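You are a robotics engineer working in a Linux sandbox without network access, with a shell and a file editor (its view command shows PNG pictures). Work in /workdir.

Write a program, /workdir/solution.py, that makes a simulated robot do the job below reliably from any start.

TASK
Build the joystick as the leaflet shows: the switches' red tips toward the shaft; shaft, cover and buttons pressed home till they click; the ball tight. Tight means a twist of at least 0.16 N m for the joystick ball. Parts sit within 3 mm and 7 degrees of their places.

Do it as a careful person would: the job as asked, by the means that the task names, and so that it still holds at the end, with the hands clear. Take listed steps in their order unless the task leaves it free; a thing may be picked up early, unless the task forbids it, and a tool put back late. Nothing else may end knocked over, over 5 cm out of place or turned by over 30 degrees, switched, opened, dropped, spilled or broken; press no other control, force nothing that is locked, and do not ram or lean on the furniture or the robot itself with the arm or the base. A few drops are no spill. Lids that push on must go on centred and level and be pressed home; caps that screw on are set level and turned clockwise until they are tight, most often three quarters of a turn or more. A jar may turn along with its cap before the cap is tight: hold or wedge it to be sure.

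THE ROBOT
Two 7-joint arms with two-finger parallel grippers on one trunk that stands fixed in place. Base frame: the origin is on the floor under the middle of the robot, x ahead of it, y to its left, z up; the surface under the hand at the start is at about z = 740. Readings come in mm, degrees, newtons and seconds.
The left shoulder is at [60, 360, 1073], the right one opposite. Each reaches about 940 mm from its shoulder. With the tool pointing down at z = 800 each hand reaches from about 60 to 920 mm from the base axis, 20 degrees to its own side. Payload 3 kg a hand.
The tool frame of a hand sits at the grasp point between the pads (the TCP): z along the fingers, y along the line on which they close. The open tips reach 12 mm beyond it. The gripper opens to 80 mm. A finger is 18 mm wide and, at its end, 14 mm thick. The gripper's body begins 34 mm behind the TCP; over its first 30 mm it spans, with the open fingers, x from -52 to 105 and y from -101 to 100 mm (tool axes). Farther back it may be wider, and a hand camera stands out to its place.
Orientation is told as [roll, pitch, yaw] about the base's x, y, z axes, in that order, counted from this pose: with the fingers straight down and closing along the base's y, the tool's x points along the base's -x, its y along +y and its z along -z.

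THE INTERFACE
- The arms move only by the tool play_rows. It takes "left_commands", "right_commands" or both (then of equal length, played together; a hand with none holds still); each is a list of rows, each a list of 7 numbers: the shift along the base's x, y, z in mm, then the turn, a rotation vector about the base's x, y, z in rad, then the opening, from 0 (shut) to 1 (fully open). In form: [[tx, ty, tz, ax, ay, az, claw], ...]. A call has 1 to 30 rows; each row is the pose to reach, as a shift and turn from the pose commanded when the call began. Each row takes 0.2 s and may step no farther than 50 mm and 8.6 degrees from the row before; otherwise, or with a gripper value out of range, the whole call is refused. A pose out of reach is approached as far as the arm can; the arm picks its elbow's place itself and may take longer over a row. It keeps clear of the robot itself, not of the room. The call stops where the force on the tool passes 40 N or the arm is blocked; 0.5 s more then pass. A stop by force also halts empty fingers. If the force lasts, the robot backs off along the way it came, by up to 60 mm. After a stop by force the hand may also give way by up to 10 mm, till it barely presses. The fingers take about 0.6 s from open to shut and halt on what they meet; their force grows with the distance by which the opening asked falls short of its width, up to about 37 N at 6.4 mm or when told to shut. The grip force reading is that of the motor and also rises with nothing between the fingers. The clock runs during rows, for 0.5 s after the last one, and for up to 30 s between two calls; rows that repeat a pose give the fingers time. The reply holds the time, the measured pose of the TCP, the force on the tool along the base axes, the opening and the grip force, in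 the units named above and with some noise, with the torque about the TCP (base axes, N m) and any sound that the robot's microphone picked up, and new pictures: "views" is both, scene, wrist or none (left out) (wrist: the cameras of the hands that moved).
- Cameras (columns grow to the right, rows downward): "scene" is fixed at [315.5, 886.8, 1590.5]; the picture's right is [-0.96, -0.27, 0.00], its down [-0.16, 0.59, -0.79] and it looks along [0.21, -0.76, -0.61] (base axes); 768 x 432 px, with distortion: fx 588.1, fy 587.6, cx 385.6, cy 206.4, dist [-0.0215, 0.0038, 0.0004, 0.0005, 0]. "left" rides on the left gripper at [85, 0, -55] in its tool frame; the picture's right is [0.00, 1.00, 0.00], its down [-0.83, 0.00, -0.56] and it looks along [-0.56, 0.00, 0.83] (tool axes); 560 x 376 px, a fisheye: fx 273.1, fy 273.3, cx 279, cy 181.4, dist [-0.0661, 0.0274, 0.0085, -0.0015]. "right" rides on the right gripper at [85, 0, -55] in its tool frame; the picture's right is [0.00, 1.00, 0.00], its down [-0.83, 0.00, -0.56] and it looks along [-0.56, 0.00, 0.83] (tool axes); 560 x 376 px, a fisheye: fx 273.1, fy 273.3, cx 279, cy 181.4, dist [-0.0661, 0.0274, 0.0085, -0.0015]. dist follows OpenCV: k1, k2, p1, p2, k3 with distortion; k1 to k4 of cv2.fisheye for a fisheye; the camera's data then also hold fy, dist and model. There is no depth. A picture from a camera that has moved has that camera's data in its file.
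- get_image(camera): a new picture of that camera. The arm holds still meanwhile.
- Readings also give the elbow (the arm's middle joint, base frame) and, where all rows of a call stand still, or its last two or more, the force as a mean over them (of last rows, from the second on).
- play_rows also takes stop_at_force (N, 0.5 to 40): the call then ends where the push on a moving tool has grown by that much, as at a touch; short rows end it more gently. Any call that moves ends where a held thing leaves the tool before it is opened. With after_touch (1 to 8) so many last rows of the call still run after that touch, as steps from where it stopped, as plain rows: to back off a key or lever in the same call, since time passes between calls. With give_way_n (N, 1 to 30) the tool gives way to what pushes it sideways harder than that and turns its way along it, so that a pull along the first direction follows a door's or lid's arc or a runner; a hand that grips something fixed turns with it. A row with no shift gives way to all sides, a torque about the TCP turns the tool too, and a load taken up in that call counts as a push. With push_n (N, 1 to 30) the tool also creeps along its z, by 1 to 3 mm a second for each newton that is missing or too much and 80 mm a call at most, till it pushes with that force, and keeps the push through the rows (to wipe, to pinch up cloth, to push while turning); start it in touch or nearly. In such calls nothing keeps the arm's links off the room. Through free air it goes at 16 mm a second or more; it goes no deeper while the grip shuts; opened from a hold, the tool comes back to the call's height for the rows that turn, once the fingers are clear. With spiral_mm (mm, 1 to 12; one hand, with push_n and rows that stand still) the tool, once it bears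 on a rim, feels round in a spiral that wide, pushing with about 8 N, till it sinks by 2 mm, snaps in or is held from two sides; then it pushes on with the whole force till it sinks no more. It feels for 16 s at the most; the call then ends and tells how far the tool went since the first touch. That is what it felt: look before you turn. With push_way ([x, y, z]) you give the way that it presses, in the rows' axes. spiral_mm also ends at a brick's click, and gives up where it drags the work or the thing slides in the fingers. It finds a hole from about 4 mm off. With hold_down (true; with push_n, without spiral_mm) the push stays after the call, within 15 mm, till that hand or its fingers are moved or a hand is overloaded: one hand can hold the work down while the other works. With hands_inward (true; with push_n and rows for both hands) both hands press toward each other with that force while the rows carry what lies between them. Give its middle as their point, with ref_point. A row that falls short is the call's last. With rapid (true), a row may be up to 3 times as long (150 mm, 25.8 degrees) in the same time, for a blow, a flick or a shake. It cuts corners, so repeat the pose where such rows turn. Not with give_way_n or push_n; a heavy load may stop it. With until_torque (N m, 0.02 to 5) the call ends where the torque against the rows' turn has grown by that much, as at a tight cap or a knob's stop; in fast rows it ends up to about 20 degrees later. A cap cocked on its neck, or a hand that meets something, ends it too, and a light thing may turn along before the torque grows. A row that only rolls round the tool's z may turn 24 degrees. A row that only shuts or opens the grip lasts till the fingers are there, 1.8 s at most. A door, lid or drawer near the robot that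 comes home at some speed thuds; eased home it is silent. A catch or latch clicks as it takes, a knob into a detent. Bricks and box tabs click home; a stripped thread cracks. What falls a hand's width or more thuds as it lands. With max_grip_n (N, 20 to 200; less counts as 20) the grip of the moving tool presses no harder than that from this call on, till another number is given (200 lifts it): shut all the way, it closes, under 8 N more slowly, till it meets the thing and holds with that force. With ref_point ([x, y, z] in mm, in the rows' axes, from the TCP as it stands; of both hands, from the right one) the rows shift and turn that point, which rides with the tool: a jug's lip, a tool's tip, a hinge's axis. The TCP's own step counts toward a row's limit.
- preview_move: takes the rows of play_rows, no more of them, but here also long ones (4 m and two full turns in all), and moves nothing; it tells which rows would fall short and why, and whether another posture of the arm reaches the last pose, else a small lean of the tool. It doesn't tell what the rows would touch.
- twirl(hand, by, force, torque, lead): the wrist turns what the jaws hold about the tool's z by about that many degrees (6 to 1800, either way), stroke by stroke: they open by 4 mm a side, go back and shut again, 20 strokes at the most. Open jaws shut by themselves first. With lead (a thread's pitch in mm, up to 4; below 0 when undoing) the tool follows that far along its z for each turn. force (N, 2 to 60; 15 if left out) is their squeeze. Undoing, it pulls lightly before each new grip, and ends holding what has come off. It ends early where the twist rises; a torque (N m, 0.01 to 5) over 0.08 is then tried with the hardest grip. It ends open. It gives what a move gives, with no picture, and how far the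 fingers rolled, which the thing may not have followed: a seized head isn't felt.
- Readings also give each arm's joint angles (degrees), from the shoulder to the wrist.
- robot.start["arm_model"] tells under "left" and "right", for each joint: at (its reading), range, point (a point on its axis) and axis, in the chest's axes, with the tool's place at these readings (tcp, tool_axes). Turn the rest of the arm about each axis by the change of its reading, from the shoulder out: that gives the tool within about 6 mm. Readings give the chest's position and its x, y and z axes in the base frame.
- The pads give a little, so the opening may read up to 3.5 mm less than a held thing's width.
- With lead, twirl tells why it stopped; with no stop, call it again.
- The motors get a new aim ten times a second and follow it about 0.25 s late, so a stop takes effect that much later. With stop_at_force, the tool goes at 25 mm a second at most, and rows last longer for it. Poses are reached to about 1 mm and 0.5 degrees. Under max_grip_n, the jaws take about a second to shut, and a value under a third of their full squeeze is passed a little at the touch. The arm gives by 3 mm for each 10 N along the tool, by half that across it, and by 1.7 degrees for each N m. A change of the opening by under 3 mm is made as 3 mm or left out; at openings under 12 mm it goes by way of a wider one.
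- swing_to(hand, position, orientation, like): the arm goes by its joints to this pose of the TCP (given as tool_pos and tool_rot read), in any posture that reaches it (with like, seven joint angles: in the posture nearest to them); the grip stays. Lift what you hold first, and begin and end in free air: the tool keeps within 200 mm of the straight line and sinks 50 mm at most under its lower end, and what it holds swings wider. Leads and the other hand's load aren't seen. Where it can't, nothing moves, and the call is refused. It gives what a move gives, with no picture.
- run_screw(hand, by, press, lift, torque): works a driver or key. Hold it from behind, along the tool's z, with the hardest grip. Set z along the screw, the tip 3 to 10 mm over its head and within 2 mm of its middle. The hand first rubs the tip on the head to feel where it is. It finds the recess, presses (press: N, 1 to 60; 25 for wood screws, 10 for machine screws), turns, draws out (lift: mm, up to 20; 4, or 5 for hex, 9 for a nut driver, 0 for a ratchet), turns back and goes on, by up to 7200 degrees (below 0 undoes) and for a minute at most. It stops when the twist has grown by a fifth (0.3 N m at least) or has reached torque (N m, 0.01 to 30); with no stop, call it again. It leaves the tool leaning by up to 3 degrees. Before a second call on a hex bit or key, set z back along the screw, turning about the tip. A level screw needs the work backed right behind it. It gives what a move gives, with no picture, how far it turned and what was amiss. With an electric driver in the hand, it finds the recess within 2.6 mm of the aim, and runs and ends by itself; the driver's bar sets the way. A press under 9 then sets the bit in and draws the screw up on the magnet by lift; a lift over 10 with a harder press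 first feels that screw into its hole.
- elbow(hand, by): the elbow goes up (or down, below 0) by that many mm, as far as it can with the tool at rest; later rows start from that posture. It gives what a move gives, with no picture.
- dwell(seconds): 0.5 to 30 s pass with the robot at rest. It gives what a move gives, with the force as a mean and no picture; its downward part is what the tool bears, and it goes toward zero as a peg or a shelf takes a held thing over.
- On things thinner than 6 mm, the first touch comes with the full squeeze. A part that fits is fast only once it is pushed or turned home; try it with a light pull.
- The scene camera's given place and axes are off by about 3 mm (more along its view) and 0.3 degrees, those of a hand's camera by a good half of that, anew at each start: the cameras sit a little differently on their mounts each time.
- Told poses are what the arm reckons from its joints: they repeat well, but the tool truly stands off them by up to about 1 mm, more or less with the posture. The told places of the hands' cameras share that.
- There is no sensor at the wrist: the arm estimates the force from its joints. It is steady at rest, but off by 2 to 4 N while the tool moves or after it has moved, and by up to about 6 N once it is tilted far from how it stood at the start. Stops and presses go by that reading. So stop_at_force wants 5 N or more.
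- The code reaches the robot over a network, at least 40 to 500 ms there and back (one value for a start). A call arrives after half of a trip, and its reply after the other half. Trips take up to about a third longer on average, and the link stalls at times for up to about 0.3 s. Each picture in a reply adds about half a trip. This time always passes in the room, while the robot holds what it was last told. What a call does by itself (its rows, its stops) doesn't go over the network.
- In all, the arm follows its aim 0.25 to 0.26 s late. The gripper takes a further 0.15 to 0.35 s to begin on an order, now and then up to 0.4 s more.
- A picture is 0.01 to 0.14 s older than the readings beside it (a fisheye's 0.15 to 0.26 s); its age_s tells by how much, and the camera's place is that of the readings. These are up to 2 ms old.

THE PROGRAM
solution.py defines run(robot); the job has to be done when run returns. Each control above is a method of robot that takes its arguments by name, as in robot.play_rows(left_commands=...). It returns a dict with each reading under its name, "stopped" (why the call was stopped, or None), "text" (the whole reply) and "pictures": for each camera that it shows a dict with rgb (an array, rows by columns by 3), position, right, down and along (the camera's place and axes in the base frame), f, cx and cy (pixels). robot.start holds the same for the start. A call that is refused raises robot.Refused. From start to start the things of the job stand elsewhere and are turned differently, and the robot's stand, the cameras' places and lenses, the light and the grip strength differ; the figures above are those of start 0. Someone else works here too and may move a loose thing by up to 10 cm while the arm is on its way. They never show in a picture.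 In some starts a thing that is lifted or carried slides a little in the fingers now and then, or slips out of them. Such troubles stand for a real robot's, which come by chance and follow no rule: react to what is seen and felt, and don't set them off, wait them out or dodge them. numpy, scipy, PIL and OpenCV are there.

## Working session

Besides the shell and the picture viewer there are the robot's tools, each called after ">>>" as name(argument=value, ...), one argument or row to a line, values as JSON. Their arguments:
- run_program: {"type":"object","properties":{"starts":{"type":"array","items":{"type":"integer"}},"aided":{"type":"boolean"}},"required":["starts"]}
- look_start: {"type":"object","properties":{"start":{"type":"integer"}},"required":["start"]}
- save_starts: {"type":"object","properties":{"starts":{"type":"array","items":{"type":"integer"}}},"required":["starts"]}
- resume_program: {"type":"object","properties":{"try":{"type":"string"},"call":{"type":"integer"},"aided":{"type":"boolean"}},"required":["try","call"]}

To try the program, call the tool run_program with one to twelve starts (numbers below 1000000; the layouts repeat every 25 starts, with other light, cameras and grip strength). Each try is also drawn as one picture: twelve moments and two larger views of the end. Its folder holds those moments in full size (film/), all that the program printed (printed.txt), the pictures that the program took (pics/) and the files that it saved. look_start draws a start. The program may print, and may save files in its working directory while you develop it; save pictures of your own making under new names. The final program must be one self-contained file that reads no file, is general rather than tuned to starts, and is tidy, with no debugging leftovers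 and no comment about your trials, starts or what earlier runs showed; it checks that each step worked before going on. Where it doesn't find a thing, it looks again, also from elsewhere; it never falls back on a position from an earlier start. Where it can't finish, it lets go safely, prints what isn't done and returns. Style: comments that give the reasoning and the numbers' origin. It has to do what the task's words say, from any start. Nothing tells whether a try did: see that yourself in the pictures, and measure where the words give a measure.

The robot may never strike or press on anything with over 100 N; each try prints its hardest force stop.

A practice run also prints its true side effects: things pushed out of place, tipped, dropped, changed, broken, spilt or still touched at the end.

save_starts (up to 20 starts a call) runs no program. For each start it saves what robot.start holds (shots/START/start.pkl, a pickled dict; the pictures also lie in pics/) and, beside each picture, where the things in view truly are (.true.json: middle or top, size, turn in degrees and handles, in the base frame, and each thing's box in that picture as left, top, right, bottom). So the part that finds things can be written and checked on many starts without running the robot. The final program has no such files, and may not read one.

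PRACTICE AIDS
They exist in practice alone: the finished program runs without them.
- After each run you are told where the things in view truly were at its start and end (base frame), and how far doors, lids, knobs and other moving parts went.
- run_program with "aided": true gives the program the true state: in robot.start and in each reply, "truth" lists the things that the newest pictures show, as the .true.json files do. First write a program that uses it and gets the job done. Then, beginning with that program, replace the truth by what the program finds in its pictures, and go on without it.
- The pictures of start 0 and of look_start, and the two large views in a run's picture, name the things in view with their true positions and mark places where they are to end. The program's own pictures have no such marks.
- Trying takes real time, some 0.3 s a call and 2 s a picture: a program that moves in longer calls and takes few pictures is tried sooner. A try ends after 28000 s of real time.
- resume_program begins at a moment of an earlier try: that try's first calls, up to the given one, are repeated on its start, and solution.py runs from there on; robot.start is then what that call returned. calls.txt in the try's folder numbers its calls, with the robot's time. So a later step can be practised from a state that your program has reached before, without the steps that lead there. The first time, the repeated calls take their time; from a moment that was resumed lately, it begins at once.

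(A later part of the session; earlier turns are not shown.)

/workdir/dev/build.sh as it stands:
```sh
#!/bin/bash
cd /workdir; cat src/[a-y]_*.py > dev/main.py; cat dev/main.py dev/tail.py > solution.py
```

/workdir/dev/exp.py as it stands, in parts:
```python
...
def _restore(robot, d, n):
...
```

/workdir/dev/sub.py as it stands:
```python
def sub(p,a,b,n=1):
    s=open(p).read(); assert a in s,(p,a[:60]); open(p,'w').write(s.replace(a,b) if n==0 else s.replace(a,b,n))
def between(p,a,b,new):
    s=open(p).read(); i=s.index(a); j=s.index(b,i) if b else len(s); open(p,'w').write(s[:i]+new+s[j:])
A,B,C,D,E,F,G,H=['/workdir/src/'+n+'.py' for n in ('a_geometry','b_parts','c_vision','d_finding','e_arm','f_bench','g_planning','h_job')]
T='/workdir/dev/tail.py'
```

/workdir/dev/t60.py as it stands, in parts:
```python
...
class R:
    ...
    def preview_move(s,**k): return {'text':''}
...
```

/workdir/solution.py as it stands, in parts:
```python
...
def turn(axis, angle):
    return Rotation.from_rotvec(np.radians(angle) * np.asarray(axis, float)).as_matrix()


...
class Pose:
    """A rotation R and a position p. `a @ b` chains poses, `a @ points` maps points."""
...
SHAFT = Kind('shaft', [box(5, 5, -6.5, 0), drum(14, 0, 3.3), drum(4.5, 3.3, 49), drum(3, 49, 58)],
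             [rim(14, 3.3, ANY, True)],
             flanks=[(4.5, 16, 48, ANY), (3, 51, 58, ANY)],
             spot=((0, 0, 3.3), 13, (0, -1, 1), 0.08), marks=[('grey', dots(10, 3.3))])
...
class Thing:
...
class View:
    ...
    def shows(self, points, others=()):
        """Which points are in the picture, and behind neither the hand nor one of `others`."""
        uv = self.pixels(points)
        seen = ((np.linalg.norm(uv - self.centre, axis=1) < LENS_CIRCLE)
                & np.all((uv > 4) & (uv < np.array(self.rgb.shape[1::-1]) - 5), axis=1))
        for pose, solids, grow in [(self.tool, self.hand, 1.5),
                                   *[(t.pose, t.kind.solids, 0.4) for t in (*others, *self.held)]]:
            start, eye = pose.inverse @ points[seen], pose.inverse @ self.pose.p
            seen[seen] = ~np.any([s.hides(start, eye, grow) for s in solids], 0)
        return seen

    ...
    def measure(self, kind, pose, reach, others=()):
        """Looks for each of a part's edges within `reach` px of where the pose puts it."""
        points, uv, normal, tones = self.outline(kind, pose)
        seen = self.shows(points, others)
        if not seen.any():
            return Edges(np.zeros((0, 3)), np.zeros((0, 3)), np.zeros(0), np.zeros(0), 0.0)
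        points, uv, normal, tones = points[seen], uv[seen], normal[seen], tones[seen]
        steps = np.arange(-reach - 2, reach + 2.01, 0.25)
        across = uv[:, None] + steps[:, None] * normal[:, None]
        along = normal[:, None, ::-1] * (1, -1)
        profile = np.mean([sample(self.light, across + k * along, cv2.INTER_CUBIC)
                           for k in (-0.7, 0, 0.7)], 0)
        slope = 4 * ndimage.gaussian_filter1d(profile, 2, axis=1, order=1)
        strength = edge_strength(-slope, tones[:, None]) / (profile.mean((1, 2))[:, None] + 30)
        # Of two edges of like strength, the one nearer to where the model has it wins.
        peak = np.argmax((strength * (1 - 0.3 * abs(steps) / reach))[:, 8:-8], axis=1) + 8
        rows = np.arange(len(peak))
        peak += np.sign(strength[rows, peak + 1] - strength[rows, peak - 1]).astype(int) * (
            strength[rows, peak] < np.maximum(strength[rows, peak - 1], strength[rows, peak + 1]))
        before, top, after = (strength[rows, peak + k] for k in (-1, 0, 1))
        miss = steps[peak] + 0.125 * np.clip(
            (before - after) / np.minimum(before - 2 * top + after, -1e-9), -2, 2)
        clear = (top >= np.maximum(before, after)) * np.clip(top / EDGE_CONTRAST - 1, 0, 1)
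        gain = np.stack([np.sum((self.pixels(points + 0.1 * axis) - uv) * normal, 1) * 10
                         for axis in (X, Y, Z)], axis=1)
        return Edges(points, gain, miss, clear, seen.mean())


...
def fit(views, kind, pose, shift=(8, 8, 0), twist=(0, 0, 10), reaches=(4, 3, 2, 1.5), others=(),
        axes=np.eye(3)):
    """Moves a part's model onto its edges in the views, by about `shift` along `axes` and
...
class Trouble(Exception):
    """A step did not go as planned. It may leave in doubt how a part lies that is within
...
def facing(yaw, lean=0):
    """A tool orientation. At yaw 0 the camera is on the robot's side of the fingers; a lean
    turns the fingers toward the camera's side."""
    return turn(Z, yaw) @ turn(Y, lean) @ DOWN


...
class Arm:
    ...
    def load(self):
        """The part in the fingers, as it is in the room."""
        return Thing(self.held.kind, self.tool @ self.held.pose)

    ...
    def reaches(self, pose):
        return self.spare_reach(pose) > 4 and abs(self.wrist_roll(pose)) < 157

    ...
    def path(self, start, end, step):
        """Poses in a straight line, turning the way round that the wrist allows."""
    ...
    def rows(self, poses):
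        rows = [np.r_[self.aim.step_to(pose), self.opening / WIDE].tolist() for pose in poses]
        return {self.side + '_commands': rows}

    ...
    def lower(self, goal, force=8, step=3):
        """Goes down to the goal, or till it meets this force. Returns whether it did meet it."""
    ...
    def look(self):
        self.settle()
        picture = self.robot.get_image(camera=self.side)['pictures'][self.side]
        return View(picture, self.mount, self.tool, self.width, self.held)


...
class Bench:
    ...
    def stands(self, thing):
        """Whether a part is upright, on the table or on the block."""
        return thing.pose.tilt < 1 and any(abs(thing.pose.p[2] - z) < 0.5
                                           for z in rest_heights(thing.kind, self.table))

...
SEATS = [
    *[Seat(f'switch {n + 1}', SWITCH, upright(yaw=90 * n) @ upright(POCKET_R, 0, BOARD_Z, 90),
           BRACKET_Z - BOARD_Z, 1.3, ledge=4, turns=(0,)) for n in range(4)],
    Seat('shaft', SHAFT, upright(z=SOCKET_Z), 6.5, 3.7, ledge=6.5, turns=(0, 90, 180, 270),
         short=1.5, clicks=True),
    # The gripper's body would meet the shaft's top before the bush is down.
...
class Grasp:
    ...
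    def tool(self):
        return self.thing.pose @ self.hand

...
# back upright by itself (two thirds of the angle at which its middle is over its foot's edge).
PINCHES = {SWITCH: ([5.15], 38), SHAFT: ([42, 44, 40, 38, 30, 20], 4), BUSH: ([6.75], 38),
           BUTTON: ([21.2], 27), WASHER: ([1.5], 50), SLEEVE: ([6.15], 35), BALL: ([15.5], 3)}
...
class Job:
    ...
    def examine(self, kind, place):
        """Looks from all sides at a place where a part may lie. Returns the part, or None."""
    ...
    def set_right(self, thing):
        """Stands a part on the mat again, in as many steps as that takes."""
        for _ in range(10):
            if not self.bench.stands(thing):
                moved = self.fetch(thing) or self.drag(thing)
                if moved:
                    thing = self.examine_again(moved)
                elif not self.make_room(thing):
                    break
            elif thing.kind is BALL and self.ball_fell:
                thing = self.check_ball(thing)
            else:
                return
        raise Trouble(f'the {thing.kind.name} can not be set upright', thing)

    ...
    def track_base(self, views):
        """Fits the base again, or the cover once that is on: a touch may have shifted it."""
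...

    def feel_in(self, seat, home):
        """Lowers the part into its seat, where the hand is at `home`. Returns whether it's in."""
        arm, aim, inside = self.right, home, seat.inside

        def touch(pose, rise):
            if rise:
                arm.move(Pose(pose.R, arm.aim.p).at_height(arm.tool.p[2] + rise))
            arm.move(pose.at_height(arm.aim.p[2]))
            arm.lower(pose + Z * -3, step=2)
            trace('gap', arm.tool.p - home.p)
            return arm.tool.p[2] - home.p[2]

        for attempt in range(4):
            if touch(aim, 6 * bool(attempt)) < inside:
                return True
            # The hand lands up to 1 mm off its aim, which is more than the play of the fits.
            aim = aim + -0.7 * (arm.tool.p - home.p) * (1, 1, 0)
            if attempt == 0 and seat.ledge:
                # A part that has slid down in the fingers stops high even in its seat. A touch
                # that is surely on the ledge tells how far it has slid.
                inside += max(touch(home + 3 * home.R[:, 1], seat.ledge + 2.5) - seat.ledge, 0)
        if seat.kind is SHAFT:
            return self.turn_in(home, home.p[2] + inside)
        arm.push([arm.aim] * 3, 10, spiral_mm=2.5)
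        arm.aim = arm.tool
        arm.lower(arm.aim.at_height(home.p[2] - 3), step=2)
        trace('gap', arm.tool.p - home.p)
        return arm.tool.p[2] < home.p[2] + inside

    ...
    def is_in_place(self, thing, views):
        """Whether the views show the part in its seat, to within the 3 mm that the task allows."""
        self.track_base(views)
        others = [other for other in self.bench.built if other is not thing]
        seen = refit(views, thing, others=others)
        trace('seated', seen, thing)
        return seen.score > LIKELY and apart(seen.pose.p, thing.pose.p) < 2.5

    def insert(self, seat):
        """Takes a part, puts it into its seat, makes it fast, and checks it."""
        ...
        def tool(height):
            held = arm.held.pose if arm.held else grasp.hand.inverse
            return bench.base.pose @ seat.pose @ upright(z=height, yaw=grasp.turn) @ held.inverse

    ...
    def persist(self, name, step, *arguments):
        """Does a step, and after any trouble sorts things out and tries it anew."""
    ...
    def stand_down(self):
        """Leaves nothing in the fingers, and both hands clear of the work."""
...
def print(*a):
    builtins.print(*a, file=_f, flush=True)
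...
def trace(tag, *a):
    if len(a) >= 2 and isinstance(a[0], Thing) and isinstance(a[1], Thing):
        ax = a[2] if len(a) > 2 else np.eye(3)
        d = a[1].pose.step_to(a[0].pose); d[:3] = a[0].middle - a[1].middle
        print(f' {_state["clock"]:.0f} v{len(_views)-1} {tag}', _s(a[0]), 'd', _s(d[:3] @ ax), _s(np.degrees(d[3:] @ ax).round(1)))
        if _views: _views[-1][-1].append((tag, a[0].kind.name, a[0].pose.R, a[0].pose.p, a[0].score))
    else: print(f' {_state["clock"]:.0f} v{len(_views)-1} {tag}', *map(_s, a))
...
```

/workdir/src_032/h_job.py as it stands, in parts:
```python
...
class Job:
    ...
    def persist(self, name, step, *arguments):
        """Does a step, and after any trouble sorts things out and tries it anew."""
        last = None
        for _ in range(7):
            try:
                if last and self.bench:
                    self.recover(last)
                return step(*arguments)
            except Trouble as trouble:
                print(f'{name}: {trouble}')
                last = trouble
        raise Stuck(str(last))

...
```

```bash
cd /workdir; cat > /tmp/e2.py <<'EOF'
import sys; sys.path.insert(0,'/workdir/dev')
from sub import *
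sub(G,"SHAFT: ([42, 44, 40, 38, 30, 20], 4)","SHAFT: ([42, 44, 40, 38, 30, 20], 3)")
sub(C,"""        for pose, solids, grow in [(self.tool, self.hand, 1.5),
                                   *[(t.pose, t.kind.solids, 0.4) for t in (*others, *self.held)]]:
""","""        for pose, solids, grow in [(self.tool, self.hand, 1.5),
                                   *[(t.pose, t.kind.solids, 0.4) for t in others]]:
""")
sub(C,"""        seen = self.shows(points, others)
        if not seen.any():""","""        seen = self.shows(points, [*others, *(t for t in self.held if t.kind is not kind)])
        if not seen.any():""")
sub(H,"""            arm.lower(pose + Z * -3, step=2)
""","""            if not arm.lower(pose + Z * -3, step=2) and seat.clicks:
                raise Trouble(f'the {seat.name} meets nothing where it should')
""")
sub(H,"""    def feel_in(self, seat, home):""","""    def check_shaft(self, view):
        \"\"\"The pads hold the rod along one line, and it can swing about that. Swung far, it would
        come down on the switches.\"\"\"
        arm = self.right
        seen = fit([view], SHAFT, arm.load.pose, (2, 0.5, 4), (0, 4, 0), (6, 4, 3, 2, 1.5),
                   axes=arm.tool.R)
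        trace('held', seen, arm.load)
        if seen.score < 0.5:
            raise Trouble('the shaft has shifted in the fingers')

    def feel_in(self, seat, home):""")
sub(H,"""            self.track_base(views)
            if self.feel_in(seat, tool(0)):""","""            self.track_base(views)
            if seat.kind is SHAFT:
                self.check_shaft(views[-1])
            if self.feel_in(seat, tool(0)):""")
sub(H,"""        for _ in range(10):
            if not self.bench.stands(thing):""","""        for _ in range(7):
            if not self.bench.stands(thing):""")
EOF
python3 /tmp/e2.py; bash dev/build.sh; cat dev/exp.py >> solution.py; cat >> solution.py <<'EOF'
def _run(robot):
    job = _restore(robot, '033_start57', 226)
    b = job.bench; b.things = [t for t in b.things if t.kind is not SHAFT]
    job.right.held = None
    t = job.examine(SHAFT, np.array([656, -203.4, 755.]))
    job.set_right(t)
    for seat in SEATS[4:6]: job.persist(seat.name, job.insert, seat)
    job.stand_down()
EOF
grep -n "_state\['truth'\]" dev/exp.py | head -3
```

```text
5:    ts = [(t['centre'], t['tilt'], t['yaw']) for t in _state['truth'] if t['name'] == _NAMES[kind]]
```

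>>> resume_program(
  try="033_start57",
  call=306,
  aided=true,
)

```text
start 57: the program ran to its end; ended at 868 s after 168 calls; force stops 0; side effects: none; picture: runs/036_start57/film.png
truly, at the start (base frame, mm): micro switch middle [689.0, -308.0, 745.0], turned -54.0 degrees; micro switch middle [921.0, -218.0, 745.0], turned 121.0 degrees; micro switch middle [600.0, -319.0, 745.0], turned 93.0 degrees; micro switch middle [593.0, -246.0, 745.0], turned 34.0 degrees; centring bush middle [736.0, -332.0, 747.0], turned 126.0 degrees; dust washer middle [803.0, -310.0, 752.0], turned -85.0 degrees; shaft sleeve middle [613.0, -108.0, 746.0], turned 69.0 degrees; joystick shaft middle [798.0, -247.0, 777.0], turned -85.0 degrees; joystick cover middle [840.0, 124.0, 763.0], turned -65.0 degrees; fire button middle [643.0, -39.0, 754.0], turned 38.0 degrees; fire button middle [784.0, 1.0, 754.0], turned 87.0 degrees; joystick ball middle [621.0, 98.0, 756.0], turned -43.0 degrees; blue adapter middle [750.0, 275.0, 748.0], turned -98.0 degrees; white kit box right front ear middle [660.0, 352.0, 741.0], turned to -0.0 degrees (shut 90.0, open 0.0); screw tin middle [845.0, 275.0, 750.0], turned -70.0 degrees; white kit box right side middle [758.0, 352.0, 741.0], turned to 0.0 degrees (shut 90.0, open 0.0)
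truly, at the end (base frame, mm): micro switch middle [754.0, -105.0, 760.0], turned -90.0 degrees; micro switch middle [780.0, -80.0, 760.0], turned 180.0 degrees; micro switch middle [780.0, -130.0, 760.0], turned 0.0 degrees; micro switch middle [805.0, -105.0, 760.0], turned 90.0 degrees; centring bush middle [780.0, -105.0, 773.0], turned 148.0 degrees; dust washer middle [803.0, -310.0, 752.0], turned -85.0 degrees; shaft sleeve middle [613.0, -108.0, 746.0], turned 69.0 degrees; joystick shaft middle [780.0, -105.0, 788.0], turned 178.0 degrees; joystick cover middle [840.0, 124.0, 763.0], turned -65.0 degrees; fire button middle [643.0, -39.0, 754.0], turned 38.0 degrees; fire button middle [736.0, 16.0, 754.0], turned 87.0 degrees; joystick ball middle [621.0, 98.0, 756.0], turned -43.0 degrees; joystick base middle [780.0, -129.0, 750.0], turned -90.0 degrees; parts block middle [800.0, -279.0, 745.0], turned -85.0 degrees; leaflet middle [1105.0, -113.0, 873.0], turned -104.0 degrees; screw tin middle [845.0, 275.0, 750.0], turned -70.0 degrees
truly, parts that move: white kit box right front ear turns from 90 (shut) to 0 (open) degrees: -0 at the start, -0 to -0 on the way, -0 at the end; white kit box right side turns from 90 (shut) to 0 (open) degrees: 0 at the start, 0 to 0 on the way, 0 at the end; white kit box inner wall turns from 90 (shut) to 0 (open) degrees: 0 at the start, 0 to 0 on the way, 0 at the end; white kit box wall top turns from 90 (shut) to 0 (open) degrees: -0 at the start, -0 to -0 on the way, -0 at the end
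 866 v24 seated bush(780.1,-105.9,765.4 y-90.2 t0.0 s0.67) d [-0.39, 0.17, 0.0] [0.0, 0.0, 0.0]
clock 868 real 312 cpu 17
```

```bash
cd /workdir; cut -c1-170 runs/036_start57/log.txt
```

```text
 591 v3 examined shaft(656.1,-203.3,754.6 y-91.8 t102.4 s0.57)
  TRUTH ([658.0, -178.0, 749.0], 102, -3.0) is shaft(656.1,-203.3,755.5 y-91.8 t102.4 s0.57)
 591 v3 fetch right shaft(656.1,-203.3,755.5 y-91.8 t102.4 s0.57) 0 8.40 [660.66, -240.75, 755.5] 102.41
 607 v4 again shaft(655.9,-204.1,755.5 y-91.9 t102.4 s0.56) d [-0.12, -0.85, 0.0] [-0.0, -0.0, -0.1]
 610 v5 again shaft(655.9,-204.0,755.5 y-92.1 t102.4 s0.65) d [0.03, 0.06, 0.0] [-0.0, -0.0, -0.2]
 656 v9 examined shaft(661.2,-240.0,754.6 y-89.6 t102.6 s0.58)
  TRUTH ([661.0, -214.0, 749.0], 102, 3.0) is shaft(661.2,-240.0,755.7 y-89.6 t102.6 s0.58)
 656 v9 fetch right shaft(661.2,-240.0,755.7 y-89.6 t102.6 s0.58) 25 8.40 [660.66, -240.75, 746.64] 0.42
 668 v10 again shaft(661.4,-238.8,755.7 y-90.3 t102.6 s0.71) d [0.44, 1.19, 0.0] [-0.0, -0.0, -0.7]
 671 v11 again shaft(661.4,-239.3,755.7 y-89.6 t102.6 s0.58) d [-0.32, -0.54, 0.0] [-0.0, 0.0, 0.7]
 726 v15 examined shaft(660.9,-241.8,746.3 y6.4 t0.4 s0.74)
  TRUTH ([661.0, -241.0, 772.0], 0, 175.0) is shaft(660.8,-241.9,746.6 y6.4 t0.0 s0.74)
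== shaft #85 t=726
 741 v16 base base(780.7,-106.2,740.1 y-90.2 t0.0 s0.79) d [-0.01, 0.33, 0.0] [0.0, 0.0, -0.1]
 748 v17 again shaft(660.6,-241.9,746.6 y6.4 t0.0 s1.00) d [-0.2, 0.05, 0.0] [0.0, 0.0, 0.0]
 751 v18 again shaft(660.6,-241.8,746.6 y6.4 t0.0 s0.96) d [0.03, 0.05, 0.0] [0.0, 0.0, 0.0]
 765 v19 base base(780.9,-106.2,740.1 y-90.1 t0.0 s0.75) d [0.23, -0.02, 0.0] [0.0, 0.0, 0.0]
 765 v19 held shaft(780.7,-106.1,778.0 y-0.2 t0.4 s0.93) d [-0.37, -0.04, 0.76] [-0.0, -0.4, 0.0]
 768 v19 gap [-0.28, -0.14, 5.6]
 772 v19 gap [0.12, 2.56, 6.8]
 777 v19 gap [-0.18, -0.54, 5.3]
 781 v19 gap [0.52, 0.16, 6.2]
 786 v19 gap [-0.18, -0.34, 5.3]
 787 v19 gap [-0.08, -0.34, 5.1]
 788 v19 gap [-0.08, -0.24, 4.6]
 789 v19 gap [-0.18, -0.24, 2.3]
   #122 play_rows  heard: snap
 796 v19 pressed [1.12, 0.16, -6.2] 1
== bush #125 t=800
 809 v20 base base(779.7,-106.3,740.1 y-89.7 t0.0 s0.65) d [-1.03, -0.13, 0.0] [0.0, 0.0, 0.4]
 817 v21 again bush(735.6,-332.3,740.1 y0.0 t0.0 s0.79) d [-0.43, -0.58, 0.0] [0.0, 0.0, 0.0]
 820 v22 again bush(735.6,-332.2,740.1 y0.0 t0.0 s0.76) d [-0.02, 0.04, 0.0] [0.0, 0.0, 0.0]
 836 v23 base base(779.8,-106.3,740.1 y-89.8 t0.0 s0.63) d [0.08, 0.07, 0.0] [0.0, 0.0, -0.1]
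 840 v23 gap [0.28, -0.18, 42.7]
 846 v23 gap [-0.62, -0.28, 28.7]
 850 v23 gap [-0.52, 0.02, 30.3]
 854 v23 gap [0.38, -0.08, 35.5]
   #160 play_rows stopped in row 3 (right hand): it sank and bears again, or is held from two sides; the commanded pose is now the measured one
 860 v23 gap [-0.32, 0.32, 1.5]
 866 v24 base base(780.4,-106.1,740.1 y-90.2 t0.0 s0.79) d [0.47, 0.18, 0.0] [0.0, 0.0, -0.4]
 866 v24 seated bush(780.1,-105.9,765.4 y-90.2 t0.0 s0.67) d [-0.39, 0.17, 0.0] [0.0, 0.0, 0.0]
clock 868 real 312 cpu 17
```

View /workdir/runs/036_start57/film.png

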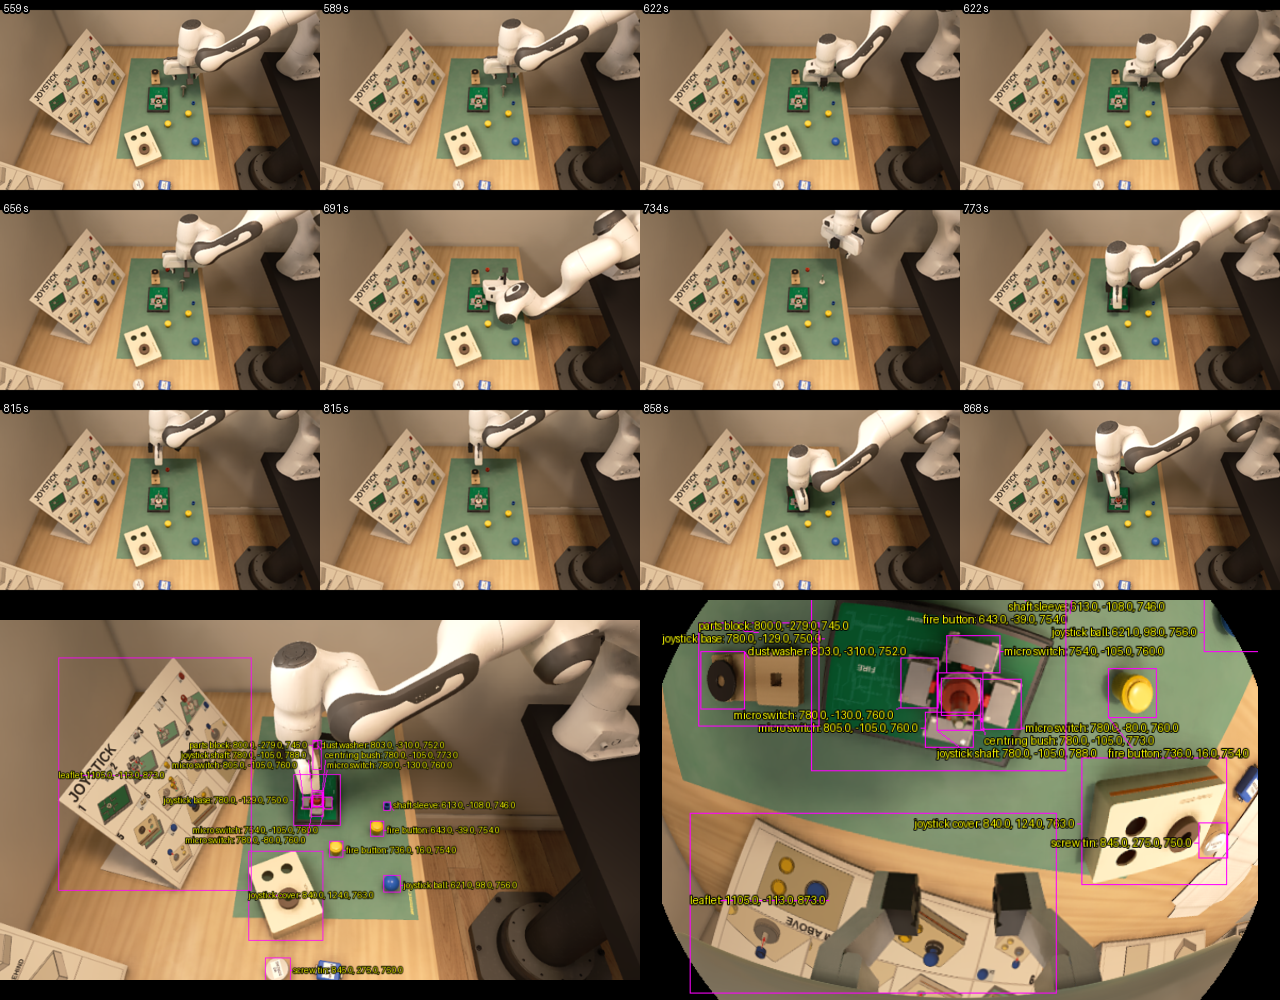

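```bash
cd /workdir; bash dev/build.sh; cat dev/exp.py >> solution.py; cat >> solution.py <<'EOF'
def _run(robot):
    job = _restore(robot, '033_start57', 226)
    b = job.bench; b.things = [t for t in b.things if t.kind is not SHAFT]
    arm = job.right; arm.opening = 0
    arm.held = Thing(SHAFT, arm.tool.inverse @ Pose(turn(Z, 0), arm.tool.p - 32 * Z))
    first = [1]
    def step(seat):
        if first:
            first.pop(); job.check_shaft(arm.look()); print('NOT NOTICED'); raise Trouble('x')
        job.insert(seat)
    job.persist('shaft', step, SEATS[4])
    job.stand_down()
EOF
```

```text
(no output)
```

>>> resume_program(
  try="033_start57",
  call=244,
  aided=true,
)

```text
start 57: the program ran to its end; ended at 2102 s after 926 calls; force stops 0; side effects: none; picture: runs/037_start57/film.png
truly, at the start (base frame, mm): micro switch middle [689.0, -308.0, 745.0], turned -54.0 degrees; micro switch middle [921.0, -218.0, 745.0], turned 121.0 degrees; micro switch middle [600.0, -319.0, 745.0], turned 93.0 degrees; micro switch middle [593.0, -246.0, 745.0], turned 34.0 degrees; centring bush middle [736.0, -332.0, 747.0], turned 126.0 degrees; dust washer middle [803.0, -310.0, 752.0], turned -85.0 degrees; shaft sleeve middle [613.0, -108.0, 746.0], turned 69.0 degrees; joystick shaft middle [798.0, -247.0, 777.0], turned -85.0 degrees; joystick cover middle [840.0, 124.0, 763.0], turned -65.0 degrees; fire button middle [643.0, -39.0, 754.0], turned 38.0 degrees; fire button middle [784.0, 1.0, 754.0], turned 87.0 degrees; joystick ball middle [621.0, 98.0, 756.0], turned -43.0 degrees; blue adapter middle [750.0, 275.0, 748.0], turned -98.0 degrees; white kit box right front ear middle [660.0, 352.0, 741.0], turned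 to -0.0 degrees (shut 90.0, open 0.0); screw tin middle [845.0, 275.0, 750.0], turned -70.0 degrees; white kit box right side middle [758.0, 352.0, 741.0], turned to 0.0 degrees (shut 90.0, open 0.0)
truly, at the end (base frame, mm): micro switch middle [755.0, -105.0, 760.0], turned -90.0 degrees; micro switch middle [780.0, -80.0, 760.0], turned 179.0 degrees; micro switch middle [780.0, -131.0, 760.0], turned 0.0 degrees; micro switch middle [805.0, -105.0, 760.0], turned 89.0 degrees; centring bush middle [736.0, -332.0, 747.0], turned 126.0 degrees; dust washer middle [803.0, -310.0, 752.0], turned -85.0 degrees; shaft sleeve middle [613.0, -108.0, 746.0], turned 69.0 degrees; joystick shaft middle [780.0, -106.0, 788.0], turned -2.0 degrees; joystick cover middle [840.0, 124.0, 763.0], turned -65.0 degrees; fire button middle [643.0, -39.0, 754.0], turned 38.0 degrees; fire button middle [736.0, 16.0, 754.0], turned 87.0 degrees; joystick ball middle [621.0, 98.0, 756.0], turned -43.0 degrees; joystick base middle [780.0, -130.0, 750.0], turned -90.0 degrees; parts block middle [800.0, -279.0, 745.0], turned -85.0 degrees; leaflet middle [1105.0, -113.0, 873.0], turned -104.0 degrees; blue adapter middle [750.0, 275.0, 748.0], turned -98.0 degrees
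truly, parts that move: white kit box right front ear turns from 90 (shut) to 0 (open) degrees: -0 at the start, -0 to -0 on the way, -0 at the end; white kit box right side turns from 90 (shut) to 0 (open) degrees: 0 at the start, 0 to 0 on the way, 0 at the end; white kit box inner wall turns from 90 (shut) to 0 (open) degrees: 0 at the start, 0 to 0 on the way, 0 at the end; white kit box wall top turns from 90 (shut) to 0 (open) degrees: -0 at the start, -0 to -0 on the way, -0 at the end
 2097 v166 pressed [1.6, 0.93, -6.4] 1
clock 2102 real 2038 cpu 237
```

```bash
cd /workdir; cut -c1-150 runs/037_start57/log.txt | grep -v " again " | head -120
```

```text
== shaft #0 t=0
 426 v0 held shaft(780.1,-106.7,777.8 y0.5 t0.5 s0.33) d [-0.13, -0.72, 0.43] [-0.5, 0.0, 0.0]
shaft: the shaft has shifted in the fingers
 523 v11 examined shaft(649.5,-204.7,754.5 y-98.8 t102.6 s0.56)
  TRUTH ([653.0, -179.0, 749.0], 102, 0.0) is shaft(649.5,-204.7,755.7 y-98.8 t102.6 s0.56)
 523 v11 fetch right shaft(649.5,-204.7,755.7 y-98.8 t102.6 s0.56) 0 8.40 [630.66, -225.75, 755.69] 102.61
 594 v17 examined shaft(632.6,-224.8,754.7 y121.8 t103.0 s0.49)
  TRUTH ([645.0, -247.0, 749.0], 102, -141.0) is shaft(632.6,-224.8,756.1 y121.8 t103.0 s0.49)
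 594 v17 fetch right shaft(632.6,-224.8,756.1 y121.8 t103.0 s0.49) 0 8.40 [630.66, -225.75, 756.07] 103.00
 656 v23 examined shaft(633.8,-224.7,754.1 y116.0 t104.4 s0.48)
  TRUTH ([645.0, -246.0, 749.0], 102, -139.0) is shaft(633.8,-224.7,757.4 y116.0 t104.4 s0.48)
 656 v23 fetch right shaft(633.8,-224.7,757.4 y116.0 t104.4 s0.48) 15 8.40 [630.66, -225.75, 758.4] 105.40
 720 v29 examined shaft(628.6,-226.4,754.9 y116.6 t103.1 s0.49)
  TRUTH ([642.0, -248.0, 749.0], 102, -139.0) is shaft(628.6,-226.4,756.2 y116.6 t103.1 s0.49)
 720 v29 fetch right shaft(628.6,-226.4,756.2 y116.6 t103.1 s0.49) 0 8.40 [630.66, -225.75, 756.19] 103.12
 784 v35 examined shaft(633.6,-225.4,754.1 y122.6 t103.1 s0.55)
  TRUTH ([645.0, -247.0, 749.0], 102, -141.0) is shaft(633.6,-225.4,756.2 y122.6 t103.1 s0.55)
 784 v35 fetch right shaft(633.6,-225.4,756.2 y122.6 t103.1 s0.55) 0 8.40 [630.66, -225.75, 756.16] 103.09
 848 v41 examined shaft(631.9,-225.2,754.4 y121.3 t104.2 s0.49)
  TRUTH ([645.0, -247.0, 749.0], 102, -138.0) is shaft(631.9,-225.2,757.2 y121.3 t104.2 s0.49)
 848 v41 fetch right shaft(631.9,-225.2,757.2 y121.3 t104.2 s0.49) 10 8.40 [630.66, -225.75, 757.19] 104.15
 912 v47 examined shaft(631.7,-225.6,754.4 y134.8 t104.6 s0.48)
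  TRUTH ([644.0, -247.0, 749.0], 102, -138.0) is shaft(631.7,-225.6,757.6 y134.8 t104.6 s0.48)
 912 v47 fetch right shaft(631.7,-225.6,757.6 y134.8 t104.6 s0.48) 10 8.40 [630.66, -225.75, 757.58] 104.56
 976 v53 examined shaft(632.1,-226.7,754.4 y124.2 t103.3 s0.54)
  TRUTH ([644.0, -248.0, 749.0], 102, -138.0) is shaft(632.1,-226.7,756.4 y124.2 t103.3 s0.54)
shaft: the shaft can not be set upright
shaft: there is no way to get at the shaft
 1117 v71 examined shaft(632.0,-226.8,754.4 y134.9 t103.1 s0.53)
  TRUTH ([644.0, -248.0, 749.0], 102, -138.0) is shaft(632.0,-226.8,756.2 y134.9 t103.1 s0.53)
 1117 v71 fetch right shaft(632.0,-226.8,756.2 y134.9 t103.1 s0.53) 0 8.40 [630.66, -225.75, 756.18] 103.12
 1181 v77 examined shaft(628.0,-228.0,754.4 y136.7 t102.7 s0.50)
  TRUTH ([642.0, -249.0, 749.0], 101, -139.0) is shaft(628.0,-228.0,755.8 y136.7 t102.7 s0.50)
 1181 v77 fetch right shaft(628.0,-228.0,755.8 y136.7 t102.7 s0.50) 0 8.40 [630.66, -225.75, 755.79] 102.71
 1245 v83 examined shaft(633.4,-224.9,754.1 y114.7 t103.7 s0.54)
  TRUTH ([645.0, -247.0, 749.0], 102, -141.0) is shaft(633.4,-224.9,756.8 y114.7 t103.7 s0.54)
 1245 v83 fetch right shaft(633.4,-224.9,756.8 y114.7 t103.7 s0.54) 10 8.40 [630.66, -225.75, 756.82] 103.75
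 1309 v89 examined shaft(630.3,-227.7,754.7 y120.2 t102.8 s0.51)
  TRUTH ([643.0, -249.0, 749.0], 102, -141.0) is shaft(630.3,-227.7,755.9 y120.2 t102.8 s0.51)
 1309 v89 fetch right shaft(630.3,-227.7,755.9 y120.2 t102.8 s0.51) 0 8.40 [630.66, -225.75, 755.89] 102.81
 1372 v95 examined shaft(631.2,-225.7,754.3 y103.5 t102.4 s0.50)
  TRUTH ([644.0, -247.0, 749.0], 101, -142.0) is shaft(631.2,-225.7,755.5 y103.5 t102.4 s0.50)
 1372 v95 fetch right shaft(631.2,-225.7,755.5 y103.5 t102.4 s0.50) 0 8.40 [630.66, -225.75, 755.51] 102.43
 1434 v101 examined shaft(631.8,-226.1,754.5 y132.5 t102.2 s0.53)
  TRUTH ([644.0, -247.0, 749.0], 101, -143.0) is shaft(631.8,-226.1,755.3 y132.5 t102.2 s0.53)
 1434 v101 fetch right shaft(631.8,-226.1,755.3 y132.5 t102.2 s0.53) 0 8.40 [630.66, -225.75, 755.29] 102.21
 1499 v107 examined shaft(631.7,-225.4,753.9 y122.9 t102.5 s0.51)
  TRUTH ([644.0, -247.0, 749.0], 101, -143.0) is shaft(631.7,-225.4,755.6 y122.9 t102.5 s0.51)
 1499 v107 fetch right shaft(631.7,-225.4,755.6 y122.9 t102.5 s0.51) 0 8.40 [630.66, -225.75, 755.55] 102.47
 1562 v113 examined shaft(632.1,-225.9,753.8 y144.5 t102.4 s0.51)
  TRUTH ([644.0, -247.0, 749.0], 101, -143.0) is shaft(632.1,-225.9,755.5 y144.5 t102.4 s0.51)
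shaft: the shaft can not be set upright
shaft: there is no way to get at the shaft
 1704 v131 examined shaft(631.9,-225.8,753.6 y114.5 t103.5 s0.50)
  TRUTH ([644.0, -247.0, 749.0], 101, -143.0) is shaft(631.9,-225.8,756.6 y114.5 t103.5 s0.50)
 1704 v131 fetch right shaft(631.9,-225.8,756.6 y114.5 t103.5 s0.50) 10 8.40 [630.66, -225.75, 758.49] 105.50
 1770 v137 examined shaft(637.2,-223.3,754.4 y129.0 t104.6 s0.50)
  TRUTH ([648.0, -246.0, 749.0], 102, -136.0) is shaft(637.2,-223.3,757.6 y129.0 t104.6 s0.50)
 1770 v137 fetch right shaft(637.2,-223.3,757.6 y129.0 t104.6 s0.50) 15 8.40 [645.66, -240.75, 758.59] 105.61
 1838 v143 examined shaft(646.4,-239.3,754.4 y-88.5 t101.9 s0.64)
  TRUTH ([646.0, -213.0, 749.0], 101, 18.0) is shaft(646.4,-239.3,755.0 y-88.5 t101.9 s0.64)
 1838 v143 fetch right shaft(646.4,-239.3,755.0 y-88.5 t101.9 s0.64) 25 8.40 [645.66, -240.75, 746.68] 0.91
   #803 play_rows stopped in row 4 (right hand): the held thing left the tool; the commanded pose is now the measured one
shaft: the shaft slipped out of the fingers
 1949 v156 examined shaft(649.1,-240.0,754.5 y-83.0 t102.0 s0.61)
  TRUTH ([645.0, -214.0, 749.0], 102, 26.0) is shaft(649.1,-240.0,755.1 y-83.0 t102.0 s0.61)
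 1949 v156 fetch right shaft(649.1,-240.0,755.1 y-83.0 t102.0 s0.61) 20 8.40 [645.66, -240.75, 746.77] 1.99
 2018 v162 examined shaft(645.6,-238.8,746.6 y3.2 t0.4 s0.74)
  TRUTH ([645.0, -238.0, 772.0], 0, -27.0) is shaft(645.5,-238.9,746.6 y3.2 t0.0 s0.74)
 2033 v163 base base(780.6,-106.4,740.1 y-90.0 t0.0 s0.74) d [-0.06, 0.09, 0.0] [0.0, 0.0, 0.0]
 2057 v166 base base(780.8,-106.4,740.1 y-90.1 t0.0 s0.72) d [0.24, -0.03, 0.0] [0.0, 0.0, -0.1]
 2057 v166 held shaft(778.4,-106.3,778.0 y0.1 t0.9 s0.76) d [-2.12, 0.17, 0.42] [0.0, -0.7, -0.0]
 2062 v166 gap [0.7, 0.33, 6.4]
 2066 v166 gap [-0.5, 3.53, 6.5]
 2071 v166 gap [-0.5, -0.17, 5.9]
 2075 v166 gap [-0.5, -0.17, 6.0]
 2079 v166 gap [0.2, 0.13, 6.2]
 2081 v166 gap [0.3, -0.07, 6.2]
 2082 v166 gap [0.3, -0.47, 6.3]
 2083 v166 gap [0.2, -0.37, 6.0]
 2084 v166 gap [0.2, -0.47, 5.9]
 2086 v166 gap [0.4, -0.57, 5.8]
 2087 v166 gap [0.7, -0.57, 5.6]
 2088 v166 gap [0.8, -0.57, 5.5]
 2089 v166 gap [0.1, -0.27, 4.1]
 2090 v166 gap [-0.1, 0.03, 2.3]
   #922 play_rows  heard: snap
 2097 v166 pressed [1.6, 0.93, -6.4] 1
clock 2102 real 2038 cpu 237
```

```bash
cd /workdir; ls runs/037_start57; grep -n "preview" runs/037_start57/calls.txt | head -30 | cut -c1-260; grep -n preview runs/037_start57/calls.log | head -20 | cut -c1-250
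```

```text
calls.log
calls.txt
film
film.png
log.txt
pics
printed.txt
solution.py
views.pkl
51:51 114.0 s preview_move
52:52 114.8 s preview_move
70:70 144.4 s preview_move
71:71 145.1 s preview_move
95:95 188.7 s preview_move
96:96 189.1 s preview_move
97:97 189.5 s preview_move
98:98 189.9 s preview_move
132:132 246.5 s preview_move
133:133 247.0 s preview_move
134:134 247.3 s preview_move
162:162 295.7 s preview_move
163:163 296.1 s preview_move
192:192 342.4 s preview_move
229:229 397.9 s preview_move
248:248 429.8 s preview_move
293:293 528.7 s preview_move
294:294 529.5 s preview_move
295:295 529.8 s preview_move
296:296 530.0 s preview_move
328:328 598.8 s preview_move
329:329 599.1 s preview_move
330:330 599.4 s preview_move
331:331 599.7 s preview_move
332:332 600.0 s preview_move
333:333 600.3 s preview_move
334:334 601.0 s preview_move
365:365 661.8 s preview_move
366:366 662.1 s preview_move
367:367 662.4 s preview_move
2:4 preview_move r None None None None None None E None None {} None []
25:49 preview_move r None None None None None None E None None {} None []
26:50 preview_move r None None None None None None E None None {} None []
27:51 preview_move r None None None None None None E None None {} None []
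28:52 preview_move r None None None None None None E None None {} None []
48:84 preview_move r None None None None None None E None None {} None []
49:85 preview_move r None None None None None None E None None {} None []
50:86 preview_move r None None None None None None E None None {} None []
51:87 preview_move r None None None None None None E None None {} None []
52:88 preview_move r None None None None None None E None None {} None []
53:89 preview_move r None None None None None None E None None {} None []
54:90 preview_move r None None None None None None E None None {} None []
73:121 preview_move r None None None None None None E None None {} None []
74:122 preview_move r None None None None None None E None None {} None []
75:123 preview_move r None None None None None None E None None {} None []
76:124 preview_move r None None None None None None E None None {} None []
77:125 preview_move r None None None None None None E None None {} None []
78:126 preview_move r None None None None None None E None None {} None []
98:158 preview_move r None None None None None None E None None {} None []
99:159 preview_move r None None None None None None E None None {} None []
```

```bash
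cd /workdir; bash dev/build.sh; cat dev/exp.py >> solution.py; cat >> solution.py <<'EOF'
def _run(robot):
    job = _restore(robot, '033_start57', 226)
    arm = job.right; arm.held = None
    shown = 0
    for p in ((655, -250, 757), (600, -100, 757), (780, -350, 757), (620, 100, 757)):
        row = []
        for yaw in range(0, 360, 30):
            tool = Pose(facing(yaw, -25), p)
            if not arm.reaches(tool): row.append('-'); continue
            way = arm.path(arm.aim, tool, 45); way = way[::-(len(way) // 30 + 1)][::-1]
            text = robot.preview_move(**arm.rows(way))['text']
            ok = 'fall short' not in text; row.append('Y' if ok else 'n')
            if not ok and shown < 3: shown += 1; print(p, yaw, text[:600])
        print(p, ' '.join(row))
    print([(j['range']) for j in robot.start.get('arm_model', {}).get('right', {}).get('joints', [])])
EOF
```

```text
(no output)
```

>>> resume_program(
  try="033_start57",
  call=306,
)

```text
start 57: the program ran to its end; ended at 572 s after 37 calls; force stops 0; side effects: none; picture: runs/038_start57/film.png
truly, at the start (base frame, mm): micro switch middle [689.0, -308.0, 745.0], turned -54.0 degrees; micro switch middle [921.0, -218.0, 745.0], turned 121.0 degrees; micro switch middle [600.0, -319.0, 745.0], turned 93.0 degrees; micro switch middle [593.0, -246.0, 745.0], turned 34.0 degrees; centring bush middle [736.0, -332.0, 747.0], turned 126.0 degrees; dust washer middle [803.0, -310.0, 752.0], turned -85.0 degrees; shaft sleeve middle [613.0, -108.0, 746.0], turned 69.0 degrees; joystick shaft middle [798.0, -247.0, 777.0], turned -85.0 degrees; joystick cover middle [840.0, 124.0, 763.0], turned -65.0 degrees; fire button middle [643.0, -39.0, 754.0], turned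 38.0 degrees; fire button middle [784.0, 1.0, 754.0], turned 87.0 degrees; joystick ball middle [621.0, 98.0, 756.0], turned -43.0 degrees; blue adapter middle [750.0, 275.0, 748.0], turned -98.0 degrees; white kit box right front ear middle [660.0, 352.0, 741.0], turned to -0.0 degrees (shut 90.0, open 0.0); screw tin middle [845.0, 275.0, 750.0], turned -70.0 degrees; white kit box right side middle [758.0, 352.0, 741.0], turned to 0.0 degrees (shut 90.0, open 0.0)
truly, at the end (base frame, mm): micro switch middle [755.0, -105.0, 760.0], turned -90.0 degrees; micro switch middle [780.0, -80.0, 760.0], turned 179.0 degrees; micro switch middle [780.0, -131.0, 760.0], turned 0.0 degrees; micro switch middle [805.0, -106.0, 760.0], turned 90.0 degrees; centring bush middle [736.0, -332.0, 747.0], turned 126.0 degrees; dust washer middle [803.0, -310.0, 752.0], turned -85.0 degrees; shaft sleeve middle [613.0, -108.0, 746.0], turned 69.0 degrees; joystick shaft middle [658.0, -178.0, 749.0], turned -3.0 degrees; joystick cover middle [840.0, 124.0, 763.0], turned -65.0 degrees; fire button middle [643.0, -39.0, 754.0], turned 38.0 degrees; fire button middle [736.0, 16.0, 754.0], turned 87.0 degrees; joystick ball middle [621.0, 98.0, 756.0], turned -43.0 degrees; joystick base middle [780.0, -130.0, 750.0], turned -90.0 degrees; parts block middle [800.0, -279.0, 745.0], turned -85.0 degrees; white kit box inner wall middle [613.0, 460.0, 741.0], turned to 0.0 degrees (shut 90.0, open 0.0); white kit box wall top middle [637.0, 460.0, 741.0], turned to -0.0 degrees (shut 90.0, open 0.0)
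truly, parts that move: white kit box right front ear turns from 90 (shut) to 0 (open) degrees: -0 at the start, -0 to -0 on the way, -0 at the end; white kit box right side turns from 90 (shut) to 0 (open) degrees: 0 at the start, 0 to 0 on the way, 0 at the end; white kit box inner wall turns from 90 (shut) to 0 (open) degrees: 0 at the start, 0 to 0 on the way, 0 at the end; white kit box wall top turns from 90 (shut) to 0 (open) degrees: -0 at the start, -0 to -0 on the way, -0 at the end
[]
clock 0 real 43 cpu 1
```

```bash
cd /workdir; cat runs/038_start57/log.txt; python3 -c "
import pickle,glob
s=pickle.load(open(sorted(glob.glob('shots/*/start.pkl'))[0],'rb')); print(s['arm_model']['right'])"
```

```text
(655, -250, 757) 120 right hand would fall short: row 24, 25, 26, 27, 28 (row 24: joint 2, 7 at its end (1 is at the shoulder); short by 2.0 mm and 116.0 degrees; another posture of the arm reaches the last pose)
(655, -250, 757) 150 right hand would fall short: row 13, 14, 15, 16 (row 13: joint 2, 7 at its end (1 is at the shoulder); short by 2.0 mm and 102.0 degrees; another posture of the arm reaches the last pose)
(655, -250, 757) 180 right hand would fall short: row 13, 14, 15, 16, 17, 18 (row 13: joint 2, 7 at its end (1 is at the shoulder); short by 2.0 mm and 106.0 degrees; another posture of the arm reaches the last pose)
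(655, -250, 757) Y Y Y Y n n n - - Y Y Y
(600, -100, 757) Y Y Y Y n n n n - Y Y Y
(780, -350, 757) Y Y Y Y n - - - - Y Y Y
(620, 100, 757) Y Y Y Y n n - - - - Y Y
[]
clock 0 real 43 cpu 1
{'at': [-8.11, -13.13, -0.47, 136.28, -0.12, 56.84, -8.54], 'range': [[-164.0, 164.0], [-99.0, 99.0], [-164.0, 164.0], [6.0, 174.0], [-164.0, 164.0], [-33.0, 179.0], [-209.0, 119.0]], 'point': [[60.0, -360.0, 0.0], [60.0, -360.0, 0.0], [-11.1, -349.9, 307.7], [68.4, -361.9, 326.5], [430.9, -416.3, 185.6], [430.9, -416.3, 185.6], [518.0, -429.3, 78.6]], 'axis': [[0.0, 0.0, 1.0], [0.1411, 0.99, 0.0], [-0.2249, 0.0321, 0.9738], [0.1491, 0.9888, 0.0019], [0.8281, -0.1238, -0.5468], [0.148, 0.989, 0.0002], [0.0003, 0.0001, -1.0]], 'slides': [False, False, False, False, False, False, False], 'tcp': [518.0, -429.3, -21.4], 'tool_axes': [[-1.0, -0.0005, -0.0003], [-0.0005, 1.0, 0.0001], [0.0003, 0.0001, -1.0]]}
```

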